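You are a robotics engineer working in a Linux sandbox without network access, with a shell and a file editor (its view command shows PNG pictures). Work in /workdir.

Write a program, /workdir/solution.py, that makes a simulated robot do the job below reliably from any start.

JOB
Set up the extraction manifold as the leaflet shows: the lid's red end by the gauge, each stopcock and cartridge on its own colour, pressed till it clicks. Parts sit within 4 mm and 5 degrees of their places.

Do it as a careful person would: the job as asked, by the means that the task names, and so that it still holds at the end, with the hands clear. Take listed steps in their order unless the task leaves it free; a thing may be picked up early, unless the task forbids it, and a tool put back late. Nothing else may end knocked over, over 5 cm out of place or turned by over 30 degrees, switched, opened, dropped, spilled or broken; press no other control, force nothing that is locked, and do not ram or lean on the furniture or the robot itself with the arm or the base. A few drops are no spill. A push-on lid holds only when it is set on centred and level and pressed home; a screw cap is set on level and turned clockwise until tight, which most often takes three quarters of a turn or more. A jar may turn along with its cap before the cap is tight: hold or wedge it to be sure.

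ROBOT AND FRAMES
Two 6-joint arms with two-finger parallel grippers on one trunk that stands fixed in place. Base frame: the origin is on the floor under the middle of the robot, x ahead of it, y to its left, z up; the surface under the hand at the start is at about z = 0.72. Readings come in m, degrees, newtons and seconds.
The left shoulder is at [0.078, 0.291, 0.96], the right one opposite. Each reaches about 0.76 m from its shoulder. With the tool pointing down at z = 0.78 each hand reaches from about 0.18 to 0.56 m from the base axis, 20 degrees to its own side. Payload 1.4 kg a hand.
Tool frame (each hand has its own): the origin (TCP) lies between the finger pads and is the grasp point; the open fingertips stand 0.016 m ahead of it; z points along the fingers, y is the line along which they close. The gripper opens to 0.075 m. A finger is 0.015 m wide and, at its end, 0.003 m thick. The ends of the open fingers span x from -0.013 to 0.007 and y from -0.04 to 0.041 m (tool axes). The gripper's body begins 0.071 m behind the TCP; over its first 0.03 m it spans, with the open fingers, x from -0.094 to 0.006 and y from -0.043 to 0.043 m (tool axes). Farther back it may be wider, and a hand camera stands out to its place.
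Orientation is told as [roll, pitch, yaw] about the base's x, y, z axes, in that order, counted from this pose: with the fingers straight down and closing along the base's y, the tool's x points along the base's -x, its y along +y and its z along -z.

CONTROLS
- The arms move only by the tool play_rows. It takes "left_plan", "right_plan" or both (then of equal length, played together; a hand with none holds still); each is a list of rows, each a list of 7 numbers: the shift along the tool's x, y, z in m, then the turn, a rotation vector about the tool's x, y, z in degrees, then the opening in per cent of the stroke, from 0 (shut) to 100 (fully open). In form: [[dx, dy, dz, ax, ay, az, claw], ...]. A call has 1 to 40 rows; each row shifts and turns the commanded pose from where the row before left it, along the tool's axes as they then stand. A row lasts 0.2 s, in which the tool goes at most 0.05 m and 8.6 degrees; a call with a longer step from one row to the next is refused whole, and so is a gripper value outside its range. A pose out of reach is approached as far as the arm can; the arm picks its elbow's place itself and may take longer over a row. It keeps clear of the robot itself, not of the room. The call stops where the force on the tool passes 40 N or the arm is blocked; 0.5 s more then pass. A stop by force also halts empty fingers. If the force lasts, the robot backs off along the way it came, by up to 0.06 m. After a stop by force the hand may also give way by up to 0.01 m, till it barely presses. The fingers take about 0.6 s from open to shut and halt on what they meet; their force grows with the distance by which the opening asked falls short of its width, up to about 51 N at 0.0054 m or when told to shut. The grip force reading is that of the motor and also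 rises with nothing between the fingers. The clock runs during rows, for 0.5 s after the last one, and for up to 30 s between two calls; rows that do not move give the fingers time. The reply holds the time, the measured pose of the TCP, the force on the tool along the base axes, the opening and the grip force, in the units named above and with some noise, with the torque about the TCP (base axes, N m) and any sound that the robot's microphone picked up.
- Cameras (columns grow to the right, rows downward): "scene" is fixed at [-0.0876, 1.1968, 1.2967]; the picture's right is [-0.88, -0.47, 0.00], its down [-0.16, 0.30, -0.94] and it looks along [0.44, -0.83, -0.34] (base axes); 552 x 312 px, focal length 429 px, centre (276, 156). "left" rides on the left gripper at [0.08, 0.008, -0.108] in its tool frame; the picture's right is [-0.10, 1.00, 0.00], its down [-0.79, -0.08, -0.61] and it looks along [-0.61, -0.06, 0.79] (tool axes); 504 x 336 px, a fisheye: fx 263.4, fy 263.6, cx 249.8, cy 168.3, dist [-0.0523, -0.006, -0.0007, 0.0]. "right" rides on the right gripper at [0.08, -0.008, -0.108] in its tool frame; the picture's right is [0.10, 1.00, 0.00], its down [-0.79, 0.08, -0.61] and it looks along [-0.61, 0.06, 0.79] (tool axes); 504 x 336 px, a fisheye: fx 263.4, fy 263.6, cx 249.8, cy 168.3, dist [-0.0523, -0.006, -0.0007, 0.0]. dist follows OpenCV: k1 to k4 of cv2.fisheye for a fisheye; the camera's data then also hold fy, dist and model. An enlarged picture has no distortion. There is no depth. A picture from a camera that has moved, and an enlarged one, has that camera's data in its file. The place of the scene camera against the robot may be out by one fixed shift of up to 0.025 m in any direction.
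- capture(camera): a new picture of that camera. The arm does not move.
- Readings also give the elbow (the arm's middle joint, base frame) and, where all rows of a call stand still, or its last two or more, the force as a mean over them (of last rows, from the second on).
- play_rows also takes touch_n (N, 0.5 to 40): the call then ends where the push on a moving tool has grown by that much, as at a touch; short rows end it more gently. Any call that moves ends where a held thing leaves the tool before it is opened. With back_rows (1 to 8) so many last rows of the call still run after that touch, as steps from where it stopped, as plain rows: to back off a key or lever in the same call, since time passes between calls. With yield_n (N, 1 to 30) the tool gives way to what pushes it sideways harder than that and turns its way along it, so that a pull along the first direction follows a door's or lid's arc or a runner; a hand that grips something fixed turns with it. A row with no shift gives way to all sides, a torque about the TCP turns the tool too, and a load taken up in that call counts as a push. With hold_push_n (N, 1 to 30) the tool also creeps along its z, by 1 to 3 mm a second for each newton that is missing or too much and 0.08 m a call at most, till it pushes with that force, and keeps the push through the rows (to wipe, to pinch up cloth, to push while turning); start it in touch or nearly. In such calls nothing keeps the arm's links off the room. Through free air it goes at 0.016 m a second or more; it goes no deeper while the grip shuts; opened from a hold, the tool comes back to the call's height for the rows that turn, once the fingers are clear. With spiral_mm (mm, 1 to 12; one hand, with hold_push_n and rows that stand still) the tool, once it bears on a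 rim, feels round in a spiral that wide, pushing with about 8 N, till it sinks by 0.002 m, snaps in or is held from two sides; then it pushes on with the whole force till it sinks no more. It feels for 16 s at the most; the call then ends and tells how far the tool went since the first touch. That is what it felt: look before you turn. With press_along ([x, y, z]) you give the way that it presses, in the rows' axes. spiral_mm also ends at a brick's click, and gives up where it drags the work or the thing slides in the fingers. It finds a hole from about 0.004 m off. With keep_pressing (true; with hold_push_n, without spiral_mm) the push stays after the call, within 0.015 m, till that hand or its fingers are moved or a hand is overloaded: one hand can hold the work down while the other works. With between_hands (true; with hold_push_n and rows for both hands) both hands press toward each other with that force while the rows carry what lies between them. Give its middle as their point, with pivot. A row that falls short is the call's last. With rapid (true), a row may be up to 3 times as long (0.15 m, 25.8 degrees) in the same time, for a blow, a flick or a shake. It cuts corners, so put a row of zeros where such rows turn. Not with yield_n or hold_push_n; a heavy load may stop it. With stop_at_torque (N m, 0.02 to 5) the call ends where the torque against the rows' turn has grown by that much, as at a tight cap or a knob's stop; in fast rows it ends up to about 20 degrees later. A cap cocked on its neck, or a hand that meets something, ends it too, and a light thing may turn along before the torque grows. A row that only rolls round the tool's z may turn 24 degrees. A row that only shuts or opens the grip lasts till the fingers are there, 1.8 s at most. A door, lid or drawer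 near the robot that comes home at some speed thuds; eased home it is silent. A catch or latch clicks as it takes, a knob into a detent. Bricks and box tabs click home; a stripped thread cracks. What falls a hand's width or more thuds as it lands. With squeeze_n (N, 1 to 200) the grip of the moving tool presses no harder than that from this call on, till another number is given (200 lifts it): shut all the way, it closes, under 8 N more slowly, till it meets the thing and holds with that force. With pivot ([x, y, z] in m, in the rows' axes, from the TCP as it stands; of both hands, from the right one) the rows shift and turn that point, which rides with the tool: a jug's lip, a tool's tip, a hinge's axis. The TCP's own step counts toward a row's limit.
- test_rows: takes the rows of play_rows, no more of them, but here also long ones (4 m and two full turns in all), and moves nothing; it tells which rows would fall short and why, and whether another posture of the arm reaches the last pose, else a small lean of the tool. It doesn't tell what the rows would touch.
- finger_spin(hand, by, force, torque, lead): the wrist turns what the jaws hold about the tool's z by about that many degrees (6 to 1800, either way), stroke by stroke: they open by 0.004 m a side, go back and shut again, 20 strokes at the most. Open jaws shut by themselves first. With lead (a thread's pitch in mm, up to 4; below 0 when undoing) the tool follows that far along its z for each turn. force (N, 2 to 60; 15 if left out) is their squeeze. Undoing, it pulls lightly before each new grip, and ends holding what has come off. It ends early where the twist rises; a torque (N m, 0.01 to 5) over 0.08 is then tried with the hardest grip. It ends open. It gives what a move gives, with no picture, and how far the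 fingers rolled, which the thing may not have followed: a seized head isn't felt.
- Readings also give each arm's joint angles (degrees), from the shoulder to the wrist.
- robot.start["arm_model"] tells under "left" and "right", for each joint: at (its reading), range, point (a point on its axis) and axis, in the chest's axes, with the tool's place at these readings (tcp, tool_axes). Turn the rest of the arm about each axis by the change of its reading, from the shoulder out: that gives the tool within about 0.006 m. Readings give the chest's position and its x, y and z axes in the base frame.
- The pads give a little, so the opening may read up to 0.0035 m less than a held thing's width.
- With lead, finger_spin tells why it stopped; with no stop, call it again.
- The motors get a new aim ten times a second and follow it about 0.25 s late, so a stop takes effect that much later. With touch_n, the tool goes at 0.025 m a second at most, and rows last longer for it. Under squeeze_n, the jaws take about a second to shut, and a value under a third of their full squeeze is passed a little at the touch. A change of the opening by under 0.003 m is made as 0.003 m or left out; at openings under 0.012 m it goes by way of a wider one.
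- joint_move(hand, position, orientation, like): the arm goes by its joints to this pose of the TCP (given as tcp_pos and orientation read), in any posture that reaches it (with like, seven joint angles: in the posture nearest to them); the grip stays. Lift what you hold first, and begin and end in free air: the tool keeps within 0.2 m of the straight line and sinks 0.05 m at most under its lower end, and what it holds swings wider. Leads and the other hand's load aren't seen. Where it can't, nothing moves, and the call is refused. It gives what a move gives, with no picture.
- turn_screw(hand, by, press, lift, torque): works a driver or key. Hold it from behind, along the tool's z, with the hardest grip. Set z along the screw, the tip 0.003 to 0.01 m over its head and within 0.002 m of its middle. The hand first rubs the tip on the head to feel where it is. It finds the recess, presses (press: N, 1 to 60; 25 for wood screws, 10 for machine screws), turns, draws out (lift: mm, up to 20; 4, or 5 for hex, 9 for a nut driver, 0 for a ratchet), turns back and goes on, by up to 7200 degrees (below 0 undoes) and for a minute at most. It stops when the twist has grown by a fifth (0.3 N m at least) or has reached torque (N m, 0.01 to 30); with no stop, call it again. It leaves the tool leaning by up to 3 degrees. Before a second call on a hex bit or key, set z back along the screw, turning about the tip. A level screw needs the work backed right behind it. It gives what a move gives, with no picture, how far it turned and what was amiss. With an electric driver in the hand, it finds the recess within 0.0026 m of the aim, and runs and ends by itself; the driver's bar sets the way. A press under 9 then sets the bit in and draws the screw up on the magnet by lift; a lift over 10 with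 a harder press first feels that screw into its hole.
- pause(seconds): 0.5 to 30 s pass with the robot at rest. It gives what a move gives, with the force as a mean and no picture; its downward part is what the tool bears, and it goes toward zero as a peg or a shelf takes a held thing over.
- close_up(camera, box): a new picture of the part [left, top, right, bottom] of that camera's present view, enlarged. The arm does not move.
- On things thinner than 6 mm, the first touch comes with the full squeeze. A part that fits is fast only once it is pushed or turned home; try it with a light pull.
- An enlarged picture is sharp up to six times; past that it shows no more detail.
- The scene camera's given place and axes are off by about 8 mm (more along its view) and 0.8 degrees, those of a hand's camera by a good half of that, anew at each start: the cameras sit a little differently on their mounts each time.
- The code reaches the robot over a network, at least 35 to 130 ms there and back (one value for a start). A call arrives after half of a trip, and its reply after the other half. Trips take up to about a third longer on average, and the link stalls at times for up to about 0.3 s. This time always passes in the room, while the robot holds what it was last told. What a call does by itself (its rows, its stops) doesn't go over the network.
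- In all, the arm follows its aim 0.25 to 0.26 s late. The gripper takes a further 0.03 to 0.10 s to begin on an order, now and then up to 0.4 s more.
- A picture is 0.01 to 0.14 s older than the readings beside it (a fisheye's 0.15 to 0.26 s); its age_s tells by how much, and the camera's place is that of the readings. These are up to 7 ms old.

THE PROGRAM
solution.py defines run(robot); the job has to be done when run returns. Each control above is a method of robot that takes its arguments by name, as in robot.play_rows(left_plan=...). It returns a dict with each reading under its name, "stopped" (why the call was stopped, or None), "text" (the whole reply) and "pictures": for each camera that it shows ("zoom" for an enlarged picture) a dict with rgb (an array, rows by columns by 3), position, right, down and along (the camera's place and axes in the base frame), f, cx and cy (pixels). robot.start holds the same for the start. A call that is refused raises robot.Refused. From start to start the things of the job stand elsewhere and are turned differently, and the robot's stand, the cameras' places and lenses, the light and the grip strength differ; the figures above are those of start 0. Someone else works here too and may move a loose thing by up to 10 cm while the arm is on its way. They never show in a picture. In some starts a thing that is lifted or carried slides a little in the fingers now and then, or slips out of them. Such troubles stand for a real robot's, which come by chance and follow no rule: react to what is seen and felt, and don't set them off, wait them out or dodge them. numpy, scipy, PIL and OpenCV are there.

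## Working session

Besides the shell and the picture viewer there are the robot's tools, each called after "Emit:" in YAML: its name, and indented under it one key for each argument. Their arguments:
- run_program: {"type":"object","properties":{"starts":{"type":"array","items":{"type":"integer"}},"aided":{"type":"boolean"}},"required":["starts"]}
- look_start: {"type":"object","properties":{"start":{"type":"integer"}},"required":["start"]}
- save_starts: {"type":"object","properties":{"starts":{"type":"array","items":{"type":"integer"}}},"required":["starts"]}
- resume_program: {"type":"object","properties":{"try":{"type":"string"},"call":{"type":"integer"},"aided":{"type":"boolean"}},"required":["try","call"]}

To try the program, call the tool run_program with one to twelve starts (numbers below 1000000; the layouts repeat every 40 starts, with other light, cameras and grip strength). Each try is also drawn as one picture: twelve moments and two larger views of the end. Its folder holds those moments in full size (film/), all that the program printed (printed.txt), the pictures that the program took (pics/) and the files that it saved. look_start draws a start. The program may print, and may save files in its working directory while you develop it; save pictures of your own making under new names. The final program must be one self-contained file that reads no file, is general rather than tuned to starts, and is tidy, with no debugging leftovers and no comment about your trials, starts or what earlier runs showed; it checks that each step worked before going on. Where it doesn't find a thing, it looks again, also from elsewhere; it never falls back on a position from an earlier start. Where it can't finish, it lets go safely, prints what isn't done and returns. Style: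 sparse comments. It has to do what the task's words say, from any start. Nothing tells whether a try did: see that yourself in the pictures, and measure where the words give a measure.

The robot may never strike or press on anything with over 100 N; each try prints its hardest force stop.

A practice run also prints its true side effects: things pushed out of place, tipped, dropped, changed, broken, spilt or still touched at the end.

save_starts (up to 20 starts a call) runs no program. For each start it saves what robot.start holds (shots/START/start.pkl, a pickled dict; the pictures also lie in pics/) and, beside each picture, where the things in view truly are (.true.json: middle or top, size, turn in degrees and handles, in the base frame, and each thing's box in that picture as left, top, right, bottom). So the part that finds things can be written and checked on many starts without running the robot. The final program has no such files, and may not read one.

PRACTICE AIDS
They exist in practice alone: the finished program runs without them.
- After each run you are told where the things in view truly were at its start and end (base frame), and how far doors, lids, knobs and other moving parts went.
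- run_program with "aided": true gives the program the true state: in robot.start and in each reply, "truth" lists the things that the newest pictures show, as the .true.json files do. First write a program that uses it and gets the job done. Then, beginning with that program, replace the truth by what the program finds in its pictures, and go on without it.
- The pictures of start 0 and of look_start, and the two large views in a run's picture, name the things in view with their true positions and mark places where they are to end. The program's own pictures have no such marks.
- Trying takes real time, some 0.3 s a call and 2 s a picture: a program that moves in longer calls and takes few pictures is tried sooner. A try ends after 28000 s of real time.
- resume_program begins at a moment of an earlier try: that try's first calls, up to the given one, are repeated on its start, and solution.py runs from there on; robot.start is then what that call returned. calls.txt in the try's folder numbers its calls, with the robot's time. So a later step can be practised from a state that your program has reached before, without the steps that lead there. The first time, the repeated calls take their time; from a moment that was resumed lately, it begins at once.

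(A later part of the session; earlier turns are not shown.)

```bash
cd /workdir; cat src/35_shapes.py src/36_models.py src/60_space.py
```

```text
# ------------------------------------------------------------------- shapes

COLOURS = ["red", "orange", "yellow", "green", "blue", "purple"]
WHITE, GREY, DARK, AMBER, GLASS, BRASS, GLOSS, OWN = range(6, 14)
UNKNOWN = -1

# Each paint's hue and its width, least and most saturation, least and most brightness.
PAINTS = np.array([
    (1.5, 9, 0.3, 9, 0.3, 9), (21.5, 9, 0.33, 9, 0.45, 9), (47, 11, 0.3, 9, 0.4, 9),
    (135, 18, 0.29, 9, 0.2, 9), (224, 18, 0.25, 9, 0.2, 9), (270.5, 18, 0.2, 9, 0.2, 9),
    (0, 999, -9, 0.2, 0.55, 9), (0, 999, -9, 0.16, 0.25, 1.3), (0, 999, -9, 9, -9, 0.8),
    (0, 999, -9, 9, -9, 0.8), (145, 45, 0.06, 0.32, 0.3, 1.5), (55, 25, 0.25, 9, 0.3, 9),
    (0, 999, -9, 9, -9, 9), (0, 999, -9, 9, -9, 9)], np.float32)


def hsv_of(rgb):
    return cv2.cvtColor(np.asarray(rgb, np.float32).reshape(-1, 1, 3), cv2.COLOR_RGB2HSV).reshape(rgb.shape)


def likeness(paint, hsv):
    """From 0 to 1: how well these colours suit the paint."""
    hue, width, least, most, dimmest, brightest = np.moveaxis(PAINTS[paint], -1, 0)
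    h, s, v = np.moveaxis(hsv, -1, 0)
    margin = np.minimum((width - abs((h - hue + 180) % 360 - 180)) / (0.6 * width), (most - s) / 0.08)
    margin = np.minimum(margin, (s - least) / (0.4 * abs(least)))
    return np.clip(0.5 + np.minimum(margin, np.minimum(v - dimmest, brightest - v) / 0.16), 0, 1)


@dataclass
class Solids:
    """Boxes (size: half lengths) and round solids (size: lower radius, upper radius, half height)."""
    pose: np.ndarray
    size: np.ndarray
    round: np.ndarray
    paint: np.ndarray
    mark: np.ndarray

    @staticmethod
    def join(groups):
        return Solids(*(np.concatenate(column) for column in zip(*(astuple(g) for g in groups))))

    def __getitem__(self, which):
        return Solids(*(column[which] for column in astuple(self)))

    def __len__(self):
        return len(self.size)

    def bounds(self):
        wide = np.where(self.round, self.size[:, :2].max(1), norm(self.size[:, :2]))
        return self.pose[:, :3, 3], np.hypot(wide, self.size[:, 2])

    def points(self, k, U):
        """Points on solids k, from coordinates that run from -1 to 1."""
        size = self.size[k]
        radius = (size[:, 0] + size[:, 1] + (size[:, 1] - size[:, 0]) * U[:, 2]) / 2
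        size[:, :2] = np.where(self.round[k, None], radius[:, None], size[:, :2])
        return np.einsum("nij,nj->ni", self.pose[k, :3, :3], U * size) + self.pose[k, :3, 3]

    def cast(self, eye, rays):
        """For each ray the depth of its first hit, the solid (-1 for none) and the face."""
        centres, radii = self.bounds()
        near = norm(centres - eye) ** 2 - np.maximum(rays @ (centres - eye).T, 0) ** 2 < radii ** 2
        n, k = np.nonzero(near)
        o = np.einsum("kij,ki->kj", self.pose[:, :3, :3], eye - centres)[k]
        d = np.einsum("nij,ni->nj", self.pose[k, :3, :3], rays[n]) + 1e-12
        size, rounded = self.size[k], self.round[k]
        half = np.where(rounded[:, None], size + (1, 1, 0), size)
        enter, leave = (-np.sign(d) * half - o) / d, ((np.sign(d) * half - o) / d).min(1)
        face, t = enter.argmax(1), enter.max(1)
        taper = (size[:, 1] - size[:, 0]) / (2 * size[:, 2])
        r, dr = size[:, :2].mean(1) + taper * o[:, 2], taper * d[:, 2]
        a = (d[:, :2] ** 2).sum(1) - dr * dr
        b, c = (o[:, :2] * d[:, :2]).sum(1) - r * dr, (o[:, :2] ** 2).sum(1) - r * r
        side = rounded & ((a * t + 2 * b) * t + c > 0)
        wall = (-b - np.sqrt(np.maximum(b * b - a * c, 0))) / (a + 1e-15)
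        hit = ~side | ((b * b > a * c) & (wall >= t))
        t, face = np.where(side, wall, t), np.where(side, 0, face)
        order = np.flatnonzero(hit & (t < leave) & (t > 0))
        order = order[np.argsort(-t[order])]
        depth, solid, faces = np.full(len(rays), np.inf), np.full(len(rays), -1), np.zeros(len(rays), int)
        depth[n[order]], solid[n[order]], faces[n[order]] = t[order], k[order], face[order]
        return depth, solid, faces


def astuple(solids):
    return solids.pose, solids.size, solids.round, solids.paint, solids.mark


def solid(paint, place, size, rounded, mark=False):
    return Solids(place[None], np.array([size]) / 1000, np.array([rounded]), np.array([paint]), np.array([mark]))


def box(paint, length, width, low, high, x=0, y=0):
    """Like all the solids' measures, these are in millimetres."""
    return solid(paint, pose(None, np.array([x, y, (low + high) / 2]) / 1000), (length / 2, width / 2, (high - low) / 2), False)


def tube(paint, radius, low, high, top_radius=None, x=0, y=0, mark=False):
    place = pose(None, np.array([x, y, (low + high) / 2]) / 1000)
    return solid(paint, place, (radius, top_radius or radius, (high - low) / 2), True, mark)


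def disc(paint, radius, height, x=0, layer=1):
    """A hole or a printed spot."""
    return tube(paint, radius, height - 0.02, height + 0.02 * layer, x=x, mark=True)


def stub(paint, radius, length, axis, centre):
    """A round solid that lies along x (0) or y (1)."""
    return solid(paint, pose(turn(1 - axis, math.pi / 2), np.array(centre) / 1000), (radius, radius, length / 2), True)


class Shape:
    """Solids, with points along their edges half a millimetre apart."""

    def __init__(self, *groups):
        self.solids = solids = Solids.join(groups)
        curves = []
        for k, size in enumerate(solids.size):
            if not solids.round[k]:
                for axis, a, b in product(range(3), (-1, 1), (-1, 1)):
                    curves.append((k, 2 * size[axis], lambda t, n=axis, a=a, b=b: np.roll([1.9 * t - 0.95, a + 0 * t, b + 0 * t], n, 0)))
                continue
            for end in (1,) if solids.mark[k] else (-1, 1):
                ring = 2 * math.pi * size[(end + 1) // 2]
                curves.append((k, ring, lambda t, z=end: [np.cos(2 * math.pi * t), np.sin(2 * math.pi * t), z + 0 * t]))
            for side in () if solids.mark[k] else (-1, 1):
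                curves.append((k, 2 * size[2], lambda t, s=side: [0 * t, 2 * s + 0 * t, 1.8 * t - 0.9]))
        parts = []
        for k, length, curve in curves:
            count = int(length / 0.0005) + 1
            t = (np.arange(count) + 0.5) / count
            parts.append((np.full(count, k), np.transpose(curve(t)), np.transpose(curve(t + 1 / count))))
        self.k, self.here, self.next = (np.concatenate(column) for column in zip(*parts))
        self.lot = (np.arange(len(self.k)) * 0.618034) % 1

    def edges(self, eye):
        """Edge points and their successors, with the flanks of round solids as seen from the eye."""
        solids = self.solids
        e = np.einsum("kij,ki->kj", solids.pose[:, :3, :3], eye - solids.pose[:, :3, 3])
        taper = (solids.size[:, 1] - solids.size[:, 0]) / (2 * solids.size[:, 2])
        spread = np.arccos(np.clip((solids.size[:, :2].mean(1) + taper * e[:, 2]) / (norm(e[:, :2]) + 1e-9), -1, 1))
        flank = abs(self.here[:, 1]) > 1.5
        angle = np.arctan2(e[:, 1], e[:, 0])[self.k[flank]] + self.here[flank, 1] / 2 * spread[self.k[flank]]
        here, onward = self.here.copy(), self.next.copy()
        here[flank, :2] = onward[flank, :2] = np.stack([np.cos(angle), np.sin(angle)], 1)
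        return here, onward
def row(pitch):
    return (np.arange(6) - 2.5) * pitch


def rack(height, hole):
    return Shape(box(GREY, 236, 44, 0, height), *(disc(DARK, hole, height, x) for x in row(40)))


def luer(paint):
    return tube(paint, 1.3, 0, 1.9, 2.35), tube(paint, 2.35, 1.9, 9)


# A part's z runs up from its tip. The gauge is at the tank's -x end, and so is the lid's red spot.
GAUGE = np.array([-92.5, -65, 58])
FITTINGS = stub(DARK, 16.5, 14, 1, GAUGE), stub(BRASS, 4.5, 20, 0, (-132, 0, 49))
SHAPES = {
    "tank": Shape(box(GLASS, 242.5, 99.5, 3, 115.5), *FITTINGS,
                  *(tube(DARK, 7.8, 0, 3, x=x, y=y) for x in (-104.5, 104.5) for y in (-35, 35))),
    "carrier": Shape(box(WHITE, 228, 84, 0, 4), box(WHITE, 220, 32, 4, 12.5), box(WHITE, 220, 32, 55, 67),
                     *(box(WHITE, 7, 32, 12.5, 55, x) for x in (-106.5, 106.5)),
                     *(disc(UNKNOWN, 8.45, z, x) for x in row(35) for z in (12.5, 67))),
    "lid": Shape(box(WHITE, 232, 88, 0, 8.8), box(WHITE, 243.5, 99.6, 8.8, 15), box(WHITE, 216, 28, 15, 32),
                 *(disc(paint, radius, 32, x, layer) for colour, x in enumerate(row(35))
                   for paint, radius, layer in ((colour, 11, 1), (WHITE, 3.9, 2), (DARK, 2.3, 3)))),
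    "vial rack": rack(32, 8.8), "stopcock rack": rack(18, 2.7), "cartridge rack": rack(32, 7.7),
    "vial": Shape(tube(GLOSS, 7.8, 0, 74), tube(WHITE, 7.8, 74, 82), tube(AMBER, 7.8, 82, 92),
                  disc(UNKNOWN, 7.82, 92), disc(DARK, 6.7, 92, layer=2)),
    "stopcock": Shape(*luer(OWN), tube(OWN, 6.47, 9, 41), disc(OWN, 3.7, 41),
                      stub(WHITE, 4, 5.5, 1, (0, -6.75, 20)), box(WHITE, 3.3, 2.4, 13.2, 26.7, y=-10.7)),
    "cartridge": Shape(*luer(WHITE), tube(WHITE, 4, 9, 12, 7.5), tube(WHITE, 7.5, 12, 35), tube(OWN, 7.5, 35, 63),
                       tube(WHITE, 7.5, 63, 71), tube(WHITE, 10.5, 71, 73), disc(UNKNOWN, 5.9, 73)),
}
HULLS = {kind: shape.solids[~shape.solids.mark] for kind, shape in SHAPES.items()} | {
    "tank": Solids.join([*FITTINGS, *(box(GLASS, 244, 5, 0, 118, y=y) for y in (-47.5, 47.5)),
                         *(box(GLASS, 5, 100, 0, 118, x) for x in (-119.5, 119.5))]),
    "vial": tube(AMBER, 8, 0, 92),
    "stopcock": Solids.join([tube(OWN, 2.4, 0, 9), tube(OWN, 6.5, 9, 41), box(WHITE, 4, 6, 13, 27, y=-9)]),
    "cartridge": Solids.join([tube(WHITE, 2.4, 0, 9), tube(WHITE, 7.5, 10, 71), tube(WHITE, 10.5, 71, 73)]),
}
EXTENT = {kind: np.array(size) / 1000 for kind, size in {
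    "tank": (244, 100, 118), "carrier": (228, 84, 67), "lid": (244, 100, 32),
    "vial rack": (236, 44, 32), "stopcock rack": (236, 44, 18), "cartridge rack": (236, 44, 32),
    "vial": (16, 16, 92), "stopcock": (13, 13, 41), "cartridge": (15, 15, 73)}.items()}
# The height of a part's tip in its rack.
SEAT = {"vial": 0.007, "stopcock": 0.009, "cartridge": 0.007}
SUNK = {kind: EXTENT[kind + " rack"][2] - seat for kind, seat in SEAT.items()}
# Of a part on its side: the middle of its colour, that point's height, and the slope of its axis.
LYING = {"vial": (0.04, 0.008, 0), "stopcock": (0.025, 0.0065, 0), "cartridge": (0.049, 0.0094, 2.9 * DEG)}
# ---------------------------------------------------------------- keeping clear

def finger_back(z):
    return np.interp(-z, (-0.016, 0.037, 0.052), (-0.009, -0.052, -0.094))


def under_finger(points, margin=0.0):
    """Whether points in the tool frame lie within a finger's outline."""
    x, z = points[..., 0], points[..., 2]
    return (z < 0.016 + margin) & (x < 0.006 + margin) & (x > finger_back(z) - 1.3 * margin)


def hand_spheres():
    """Spheres that cover the shut hand, with a margin that grows away from the tips: x, y, z, radius, jaw."""
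    spheres = []
    for z, count in (0.015, 3), (0.011, 3), (0.006, 4), (0, 4), (-0.008, 4), (-0.018, 4), (-0.03, 4), (-0.044, 4):
        r = np.interp(-z, (-0.015, 0.012, 0.052), (0.001, 0.0033, 0.011))
        spheres += [(x, jaw * r, z, 1.4 * r - 0.0004, jaw) for x in np.linspace(finger_back(z) + r, 0.006 - r, count) for jaw in (1, -1)]
    spheres += [(x, y, -0.068, 0.022, 0) for x in (-0.08, -0.056, -0.032, -0.008) for y in (-0.028, 0, 0.028)]
    spheres += [(-0.044, 0, z, 0.04, 0) for z in (-0.105, -0.135)]
    return np.array(spheres + [(0.02, 0, -0.118, 0.015, 0), (0.045, 0, -0.118, 0.015, 0), (0.08, 0, -0.112, 0.032, 0)])


HAND = hand_spheres()
LINKS = np.array([(0, 0, 1, 0.048), (0, 1, 0, 0.048), (0.25, 0.75, 0, 0.045), (0.5, 0.5, 0, 0.045), (0.8, 0.2, 0, 0.05)])
BODY = Solids.join([box(DARK, 260, 760, 0, 1000, -10), box(DARK, 200, 300, 0, 1500, -60)])


def arm_spheres(arm, q, gap, load=np.zeros((0, 4))):
    """Centres and radii of spheres that cover the arm and its load, for a stack of postures."""
    origins, _, T = chain(arm.side, q)
    local = np.r_[HAND[:, :3], load[:, :3]] + np.r_[HAND[:, 4], 0 * load[:, 3]][:, None] * EY * np.reshape(gap, (-1, 1, 1)) / 2
    centres = np.concatenate([local @ T[:, :3, :3].transpose(0, 2, 1) + T[:, None, :3, 3], LINKS[:, :3] @ origins[:, 2:5]], 1)
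    return apply(arm.base, centres), np.r_[HAND[:, 3], load[:, 3], LINKS[:, 3]]


def load_spheres(thing, grasp):
    """Spheres that cover a held thing, in the tool frame."""
    length, width, height = EXTENT[thing.kind]
    if thing.kind in LYING:
        points = [(0, 0, z, width / 2 + 0.002) for z in np.arange(width / 2, height, 0.01)]
    else:
        points = [(x, y, 0.012, 0.014) for x in np.linspace(-1, 1, 11) * (length / 2 - 0.01) for y in np.array([-1, 0, 1]) * (width / 2 - 0.01)]
    points = np.array(points)
    return np.c_[apply(inv(grasp), points[:, :3]), points[:, 3]]


def load_of(arm):
    return load_spheres(arm.held, arm.grasp) if arm.held else np.zeros((0, 4))


def arm_solids(arm, q):
    """An arm in this posture as something to be kept well away from."""
    centres, radii = arm_spheres(arm, q[None], arm.gap)
    big = radii > 0.03
    return [solid(DARK, arm.fk(q) @ pose(None, (-0.04, 0, -0.035)), (65, 70, 60), False)] + [
        tube(DARK, r, z - r, z + r, x=x, y=y) for (x, y, z), r in zip(1000 * centres[0, big], 1000 * radii[big] + 20)]


def self_slack(arm, q):
    """How far the hand's camera stays from its own forearm."""
    origins, _, T = chain(arm.side, q)
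    camera = T[..., :3, 3] + T[..., :3, :3] @ HAND[-1, :3]
    return norm(LINKS[1:, :3] @ origins[..., 2:5, :] - camera[..., None, :]).min(-1) - 0.08


def reachable(arm, T):
    """Joint angles for tool poses, and a slack that is negative where they can't be used."""
    q, slack = arm.ik(T)
    return q, np.minimum(slack - 3 * DEG, 5 * self_slack(arm, q))


def posts_under(points):
    """Columns that stand in for whatever these landmarks are on."""
    tops = {}
    for x, y, z in 1000 * points:
        cell = round(x / 30), round(y / 30)
        tops[cell] = max(z, tops.get(cell, 0))
    return [tube(DARK, 24, 700, z + 10, x=30 * i, y=30 * j) for (i, j), z in tops.items()]


class Space:
    def __init__(self, groups):
        self.solids = Solids.join(groups)

    def clearance(self, centres, radii, cap=0.02):
        """For each set of spheres, the least distance to a solid, up to the cap."""
        P = centres.reshape(-1, 3).astype(np.float32)
        r = np.tile(radii, len(centres)).astype(np.float32)
        low, high = (P - r[:, None] - cap).T.copy(), (P + r[:, None] + cap).T.copy()
        gaps = np.full(len(P), cap, np.float32)
        for T, size, rounded in zip(self.solids.pose, self.solids.size, self.solids.round):
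            size = np.array([size[:2].max(), size[:2].max(), size[2]]) if rounded else size
            least, most = T[:3, 3] - abs(T[:3, :3]) @ size, T[:3, 3] + abs(T[:3, :3]) @ size
            near = np.flatnonzero((low[2] < most[2]) & (low[0] < most[0]) & (high[0] > least[0]) & (low[1] < most[1]) & (high[1] > least[1]))
            if len(near):
                local = (P[near] - T[:3, 3]) @ T[:3, :3]
                out = np.c_[norm(local[:, :2]), abs(local[:, 2])] - size[1:] if rounded else abs(local) - size
                gaps[near] = np.minimum(gaps[near], norm(np.maximum(out, 0)) + np.minimum(out.max(1), 0) - r[near])
        return gaps.reshape(len(centres), -1).min(1)


def headroom(centres, radii):
    return (centres[..., 2] - radii).min(-1) - TABLE


def raised(arm, q):
    """This posture, and others that hold the hand higher."""
    T = arm.fk(q)
    inward = unit((shoulder(arm.side) - T[:3, 3]) * (1, 1, 0))
    shifts = np.array([h * (EZ + r * inward) for h in (0.03, 0.06, 0.1, 0.15, 0.2) for r in (0, 0.7)])
    above, slack = reachable(arm, shifted(T, shifts))
    swung = q - np.outer((7, 14, 22, 32), (0, DEG, 0, 0, 0, 0))
    return np.r_[[q], above[(slack > 0) & (abs(above - q).max(1) < 1)], swung]


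def span(a, b):
    """Roughly the farthest that any part of the arm goes between two postures."""
    return norm((b - a) * (0.55, 0.5, 0.4, 0.25, 0.2, 0.15))


def clear_path(arm, goal, space, gap, load):
    """Postures to pass on the way to the goal, clear of what is known and above what may have been moved."""
    def measure(q):
        centres, radii = arm_spheres(arm, q, gap, load)
        height = headroom(centres, radii)
        return np.minimum(space.clearance(centres, radii, 0.03), height), height, arm.fk(q)[:, :3, 3]

    def shortfall(a, b):
        q = np.linspace(a, b, int(span(a, b) / 0.02) + 2)
        room, height, tcp = measure(q)
        away = tcp[:, None] - end_tcp
        wanted = np.minimum((end_room - 0.003 + 0.15 * norm(away)).min(1), 0.025)
        high = np.minimum((end_height - 0.01 + 1.5 * np.maximum(norm(away[..., :2]) - 0.04, 0)).min(1), 0.135)
        return max((wanted - room).max(), 0.1 * (high - height).max(), -self_slack(arm, q).min(), 0)

    start = arm.q
    end_room, end_height, end_tcp = measure(np.array([start, goal]))
    ups = [(q, shortfall(start, q)) for q in raised(arm, start)]
    downs = [(q, shortfall(goal, q)) for q in raised(arm, goal)]
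    ways = sorted(((span(start, a) + span(a, b) + span(b, goal) + 100 * max(up, down), a, b, max(up, down))
                   for (a, up), (b, down) in product(ups, downs)), key=lambda way: way[0])
    least, path = 0.012, None
    for _, a, b, short in ways:
        if short < least:
            short = max(short, shortfall(a, b))
            if short < least:
                least, path = short - 0.001, [a, b, goal]
    if path is None:
        raise Failed("no free way for the arm")
    return path


def vantages(arm, point):
    """Postures from which the hand's camera sees a point well clear of the fingers, and the camera's places."""
    azimuth, elevation, roll, away = np.array(list(product(
        np.arange(0, 360, 15) * DEG, np.array([15, 25, 35, 50, 65, 80]) * DEG, np.arange(0, 360, 30) * DEG, (0.2, 0.27, 0.35, 0.45)))).T
    R = turn(2, azimuth) @ turn(1, math.pi / 2 + elevation) @ turn(2, roll)
    eyes = point - away[:, None] * R[:, :, 2]
    q, slack = reachable(arm, pose(R @ turn(0, -17 * DEG), eyes) @ inv(arm.mount))
    return q[slack > 0], eyes[slack > 0]


def in_sight(eyes, point, centres, radii):
    """Whether the lines from the eyes to the point pass all these spheres."""
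    way = eyes - point
    t = np.clip((centres - point) @ way.T / (way ** 2).sum(1), 0, 1)
    return (norm(point + t[..., None] * way - centres[:, None]) > radii[:, None]).all(0)
```

```bash
cd /workdir; cat src/62_grips.py src/64_routes.py src/80_job.py
```

```text
# ---------------------------------------------------------------- choosing grips

TURNS = 48
TILTS = (-90, -75, -60, -50, -42, -30, -15, 0, 15, 30, 45, 55, 62, 70, 80, 90)
PADS = np.array([-0.002, 0, 0.01])
TIP_CORNERS = np.array([[0.0055, 0, 0.016], [-0.009, 0, 0.016]])
# Where a part may be pinched: the stretch of its axis, its width there, heights, depth of the axis in the fingers.
PINCHES = {
    "vial": [((0, 92), 16, (72, 82), 6.8)],
    "stopcock": [((9, 41), 13, (29, 35, 37.5), 5.2)],
    "cartridge": [((12, 71), 15, (28, 42, 53), 7.2), ((71, 73), 21, (70,), 8.5)],
}
KNOBS = {
    "vial": np.zeros((0, 3)),
    "stopcock": np.array(list(product((-1.7, 1.7), (-12, -9), np.linspace(13, 27, 5)))) / 1000,
    "cartridge": np.array([0.0105 * heading(a) + 0.072 * EZ for a in np.arange(0, 360, 10) * DEG]),
}
SPINS = pose(turn(2, np.arange(TURNS) * 2 * math.pi / TURNS))


@dataclass
class Grips:
    """Tool poses in a thing's frame; those of a round part are each tried at all turns about its axis."""
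    pose: np.ndarray
    width: np.ndarray
    cost: np.ndarray
    becomes: np.ndarray
    spins: np.ndarray


def tilt_of(grasp):
    return math.atan2(-grasp[2, 0], -grasp[2, 2])


def contact(kind, grasp, span):
    """How much of this stretch of the axis lies between the pads."""
    axis = np.arange(*span, 0.5)[:, None] * EZ / 1000
    return under_finger(apply(inv(grasp), axis), -0.001).sum() * 0.0005


def fouls(kind, grasps, width):
    """Whether the pads would meet a handle or a flange first."""
    back = inv(grasps)
    knobs = KNOBS[kind] @ np.swapaxes(back[..., :3, :3], -1, -2) + back[..., None, :3, 3]
    return (under_finger(knobs, 0.0015) & (abs(knobs[..., 1]) > width[..., None] / 2 + 0.0002)).any(-1)


@cache
def grips_for(kind):
    if kind not in PINCHES:
        return bar_grips(kind)
    found = []
    for (span, width, heights, depth), tilt in product(PINCHES[kind], np.array(TILTS) * DEG):
        along = np.array([math.sin(tilt), 0, math.cos(tilt)])
        across = cross(along, EY) * (1 if tilt >= 0 else -1)
        pad = along * (along @ (-0.002, 0, 0.011)) + across * ((TIP_CORNERS @ across).max() - depth / 1000)
        R = turn(1, -tilt) @ DOWN
        for height in heights:
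            grasp = pose(R, height / 1000 * EZ - R @ pad)
            length = contact(kind, grasp, span)
            if length >= min(0.0062, (span[1] - span[0]) / 1000):
                cost = max(0.012 - length, 0) * 80 + max(tilt - 45 * DEG, -0.7 * tilt, 0) * 1.2
                found.append((grasp, width / 1000, cost, len(found)))
    return Grips(*map(np.array, zip(*found)), SPINS)


def bar_grips(kind):
    """Pinches across the carrier's top deck or the lid's bar; one that leans becomes square as the fingers shut."""
    width, depth = {"carrier": (0.032, 0.012), "lid": (0.028, 0.0145)}[kind]
    found = []
    for x, tilt, side, k in product(np.arange(-1, 2) * 0.02, np.r_[-30:51:10, 55] * DEG, (0, math.pi), range(-3, 4)):
        lean = 6 * k * DEG
        R = turn(0, lean) @ turn(2, side) @ turn(1, -tilt) @ DOWN
        tip = TIP_CORNERS.mean(0) - 0.005 * EZ
        lowest = ((TIP_CORNERS - tip) @ R[2]).min()
        if kind == "lid":
            lowest -= abs(math.sin(lean)) * (width / 2 + 0.005)
        place = (x, 0, EXTENT[kind][2] - depth - lowest) - R @ tip
        found.append((pose(R, place), width, (x / 0.025) ** 2 + abs(tilt) + (lean / (12 * DEG)) ** 2, len(found) - k))
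    return Grips(*map(np.array, zip(*found)), SPINS[:1])


@dataclass(eq=False)
class Station:
    """A place where a thing can rest: in what (None for the bench), where in it, and how deep."""
    host: Thing
    local: np.ndarray
    depth: float = 0.0
    cost: float = 0.0
    free_turn: bool = True
    clicks: bool = False
    drop: float = 0.0

    @property
    def pose(self):
        return self.host.pose @ self.local if self.host else self.local

    @property
    def seat(self):
        return shifted(self.pose, -self.drop * EZ)

    @property
    def mouth(self):
        return apply(self.pose, self.depth * EZ)

    @property
    def lift(self):
        return self.depth + 0.018

    @property
    def upright(self):
        return self.pose[2, 2] > 0.7

    def holds(self, thing):
        miss, lean = thing.at() - self.seat[:3, 3], norm(cross(thing.axis, self.pose[:3, 2]))
        return (thing.host is self.host and thing.fast >= self.clicks and norm(miss[:2]) < 0.012 and miss[2] < 0.0055
                and lean < (1.4 if thing.kind in SIGNS else 8) * DEG)


def opening(kind, width, upright):
    """The least gap with which the fingers come and go."""
    return np.maximum(width, 0.021 * (upright and kind == "cartridge")) + (0.005 if kind in PINCHES else 0.008)


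def visit_costs(arm, kind, grips, station, space, per_metre=0.0):
    """The cost of each grip, at each turn, on a thing at this station; infinite where it can't be had."""
    T = station.pose @ grips.spins @ grips.pose[:, None]
    gap = np.broadcast_to(opening(kind, grips.width, station.upright)[:, None], T.shape[:2])
    tips = T[..., 2, 3] + (T[..., 2, :3] @ TIP_CORNERS.T).min(-1) - abs(T[..., 2, 1]) * (gap / 2 + 0.002)
    which = np.flatnonzero((tips > TABLE + 0.0003) & (T[..., 2, 2] < 0.1))
    T, gap = T.reshape(-1, 4, 4)[which], gap.ravel()[which]
    q, slack = reachable(arm, T)
    above, spare = reachable(arm, shifted(T, station.lift * EZ))
    slack = np.minimum(slack, spare)
    costs = np.full(tips.size, np.inf)
    keep = (slack > 0) & (abs(above - q).max(-1, initial=0) < 1)
    if keep.any():
        centres, radii = arm_spheres(arm, q[keep], gap[keep])
        clear = np.minimum(space.clearance(centres, radii, 0.008), space.clearance(centres + 0.02 * EZ, radii, 0.008))
        cost = np.maximum(1 - slack[keep] / (8 * DEG), 0) ** 2 + 1.5 * np.exp(-np.maximum(clear, -0.01) / 0.002)
        cost += 0.15 * q[keep, 5] ** 2 + per_metre * span(q[keep], arm.q)
        costs[which[keep]] = np.where((clear > -0.004) & (headroom(centres, radii) > 0), cost, np.inf)
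    return costs.reshape(tips.shape)
# ------------------------------------------------- routes from a thing's place to its goal

RELAY = 3.0
CHANCE = np.random.default_rng(1)


@dataclass
class Leg:
    """One pick and one put."""
    cost: float
    arm: Arm
    grasp: np.ndarray
    hold: np.ndarray
    width: float
    station: Station


def squared(place):
    """A round part's pose without its turn about its axis, and that turn in steps."""
    R = frame_along(place[:3, 2], EX if place[2, 2] > 0.7 else EZ)
    return pose(R, place[:3, 3]), round(yaw_of(R.T @ place[:3, :3]) / (2 * math.pi) * TURNS)


def route(thing, goals, relays, arms, space, whim=0.0):
    """The first leg of the cheapest way to a goal; relays() gives places to set the thing down between.

    Whim adds that much chance to the costs, so that a grip that failed is not tried for ever."""
    kind, grips = thing.kind, grips_for(thing.kind)
    turns = len(grips.spins)
    here, roll = squared(thing.pose) if turns > 1 else (thing.pose, 0)
    own = grips.cost[:, None] + np.zeros(turns)
    if turns > 1:
        own += np.where(fouls(kind, grips.spins @ grips.pose[:, None], grips.width[:, None]), np.inf, 0)
    picks = [own + np.roll(visit_costs(arm, kind, grips, Station(None, here, thing.depth), space, 0.3), -roll, 1) for arm in arms]
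    picks += whim * CHANCE.random(np.shape(picks))
    if not np.isfinite(picks).any():
        return None

    def table(station):
        return np.array([visit_costs(arm, kind, grips, station, space) for arm in arms])

    tables = [table(goal)[:, grips.becomes] for goal in goals]
    puts = [goal.cost + (t.min(-1, keepdims=True) + 0 * own.clip(0, 1) if goal.free_turn else t) for goal, t in zip(goals, tables)]
    stations = list(goals)
    if np.min(np.array(puts) + picks) > np.min(picks) + RELAY + 1:
        stops = [(s, t) for s in relays() for t in [table(s)] if np.isfinite(t).any()]
        stations += [s for s, _ in stops]
        shift = (np.arange(turns) + np.arange(turns)[:, None]) % turns
        for _ in range(2):
            onward = own + np.min(puts, 0)
            puts = puts[:len(goals)]
            for station, t in stops:
                rolled = t[..., shift]
                value = (rolled + onward[:, :, None]).min((0, 1, 3))
                puts.append(RELAY + station.cost + (rolled + value[:, None]).min(2)[:, grips.becomes])
    total = np.array(puts) + picks
    s, a, g, f = np.unravel_index(total.argmin(), total.shape)
    if np.isfinite(total.min()):
        return Leg(total.min(), arms[a], *(grips.spins[f] @ grips.pose[[g, grips.becomes[g]]]), grips.width[g], stations[s])
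    return None


def free_spots(thing, space, count):
    """Places on the bench, well apart, where the thing could lie clear of everything."""
    spheres = load_spheres(thing, np.eye(4))
    grid = product(np.arange(0.29, 0.66, 0.025), np.arange(-0.35, 0.4, 0.025), np.arange(0, 360, 30) * DEG)
    if thing.kind in LYING:
        places = np.array([squared(laid(thing.kind, 0, *spot, 0, TABLE).pose)[0] for spot in grid])
    else:
        places = np.array([flat(x, y, TABLE, yaw) for x, y, yaw in grid])
    centres = spheres[:, :3] @ places[:, :3, :3].transpose(0, 2, 1) + places[:, None, :3, 3]
    room = np.minimum(space.clearance(centres, spheres[:, 3], 0.035), centres[..., 0].min(1) - 0.245)
    middles = centres.mean(1)
    worth = np.where(room > 0.012, 6 * room - norm(middles[:, :2] - (0.35, 0)), -np.inf)
    spots = []
    for _ in range(count):
        k = worth.argmax()
        if np.isfinite(worth[k]):
            spots.append(Station(None, places[k], 0, 30 * (0.035 - room[k])))
            alike = (places[:, :3, :3] * places[k, :3, :3]).sum((1, 2)) > 2.9
            worth[alike & (norm(middles - middles[k]) < 0.07)] = -np.inf
    return spots
# ---------------------------------------------------------------- the job

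FLOOR = 0.009


class Stuck(Failed):
    """There is no way to take the thing from where it is to its place."""


class Job(Hands):
    def need(self, kind, colour=UNKNOWN):
        """The thing, looked for again if it isn't known where it is."""
        if not self.the(kind, colour):
            self.things.append(Thing(kind, flat(0.45, 0, TABLE, 0), colour, lost=True))
        thing = self.the(kind, colour)
        if thing.lost:
            self.search(thing, self.stops(thing))
        return thing

    def vacant(self, stations, thing):
        return [s for s in stations if all(norm(t.at() - s.pose[:3, 3]) > 0.012 for t in self.others(thing) if t.kind in LYING)]

    def stops(self, thing):
        """Handy places to set the thing down for a new grip: its rack's holes, or across the tank's rim."""
        rack = self.the(thing.kind + " rack")
        if thing.kind == "lid":
            return [Station(self.the("tank"), flat(x, 0, 0.118, yaw * DEG), 0, 0.5)
                    for x in (-0.05, 0, 0.05) for yaw in range(0, 360, 15) if 25 < yaw % 180 < 155]
        holes = [Station(rack, flat(x, 0, SEAT[thing.kind], 0), SUNK[thing.kind], 1) for x in row(0.04) if rack and not rack.lost]
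        return self.vacant(holes, thing)

    def spots(self, thing):
        return self.stops(thing) + free_spots(thing, self.space(thing), 36)

    def plan(self, thing, goals, whim):
        legs = []
        for relays in self.stops, self.spots:
            if not legs or legs[0].cost > 10 + whim:
                legs += filter(None, [route(thing, goals, lambda: relays(thing), self.arms, self.space(thing), whim)])
        if not legs:
            raise Stuck(f"the {thing} can't be reached")
        return legs[-1]

    def holder(self, thing):
        return next((arm for arm in self.arms if arm.held is thing), None)

    def move(self, thing, goals):
        """Takes the thing to one of the goals, in as many legs as it takes; tells whether it got there."""
        note("==", thing)
        mishaps, troubled = 0, False
        for _ in range(12):
            try:
                if troubled:
                    self.recover()
                troubled = False
                for host in (t for t in self.things if t.lost and t.kind in SIGNS and t is not thing):
                    self.search(host)
                if thing.lost:
                    self.search(thing, goals + self.stops(thing))
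                if any(goal.holds(thing) for goal in goals):
                    note_checkpoint(self, thing)
                    return True
                aims = goals if mishaps % 2 else []
                if not self.holder(thing):
                    leg = self.pick(thing, lambda: self.plan(thing, goals, 0.6 * mishaps))
                    aims = goals if leg.station in goals else [leg.station]
                self.put(self.holder(thing), aims + [replace(s, cost=s.cost + 7) for s in self.spots(thing)])
            except Stuck as trouble:
                note("STUCK", trouble)
                return False
            except (Failed, self.robot.Refused) as trouble:
                note("TROUBLE", trouble, thing.centre)
                mishaps, troubled = mishaps + 1, True
        return False

    # -- the leaflet's steps

    def put_carrier(self):
        tank = self.need("tank")
        goals = [Station(tank, flat(0, 0, FLOOR + drop, yaw), 0.118 - FLOOR - drop, 100 * drop, drop=drop)
                 for drop in (0, 0.01, 0.02, 0.03) for yaw in (0, math.pi)]
        return self.move(self.need("carrier"), goals)

    def put_vial(self, vial):
        holes = [Station(self.the("carrier"), flat(x, 0, 0.004, 0), 0.063) for x in row(0.035)]
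        return self.move(vial, self.vacant(holes, vial)[:2])

    def put_lid(self):
        return self.move(self.need("lid"), [Station(self.the("tank"), flat(0, 0, 0.109, 0), 0.009)])

    def put_stopcock(self, colour):
        port = Station(self.the("lid"), flat(row(0.035)[colour], 0, 0.023, 0), 0.009, free_turn=False, clicks=True)
        return self.move(self.need("stopcock", colour), [port, replace(port, free_turn=True, cost=12)])

    def put_cartridge(self, colour):
        mouth = Station(self.the("stopcock", colour), flat(0, 0, 0.032, 0), 0.009, clicks=True)
        return self.move(self.need("cartridge", colour), [mouth])

    def each(self, step, items):
        """Does the step for all items, coming back to those that couldn't be done yet; returns what is left."""
        left = list(items)
        for _ in range(3):
            count, left = len(left), [item for item in left if not step(item)]
            if len(left) == count:
                break
        return left
```

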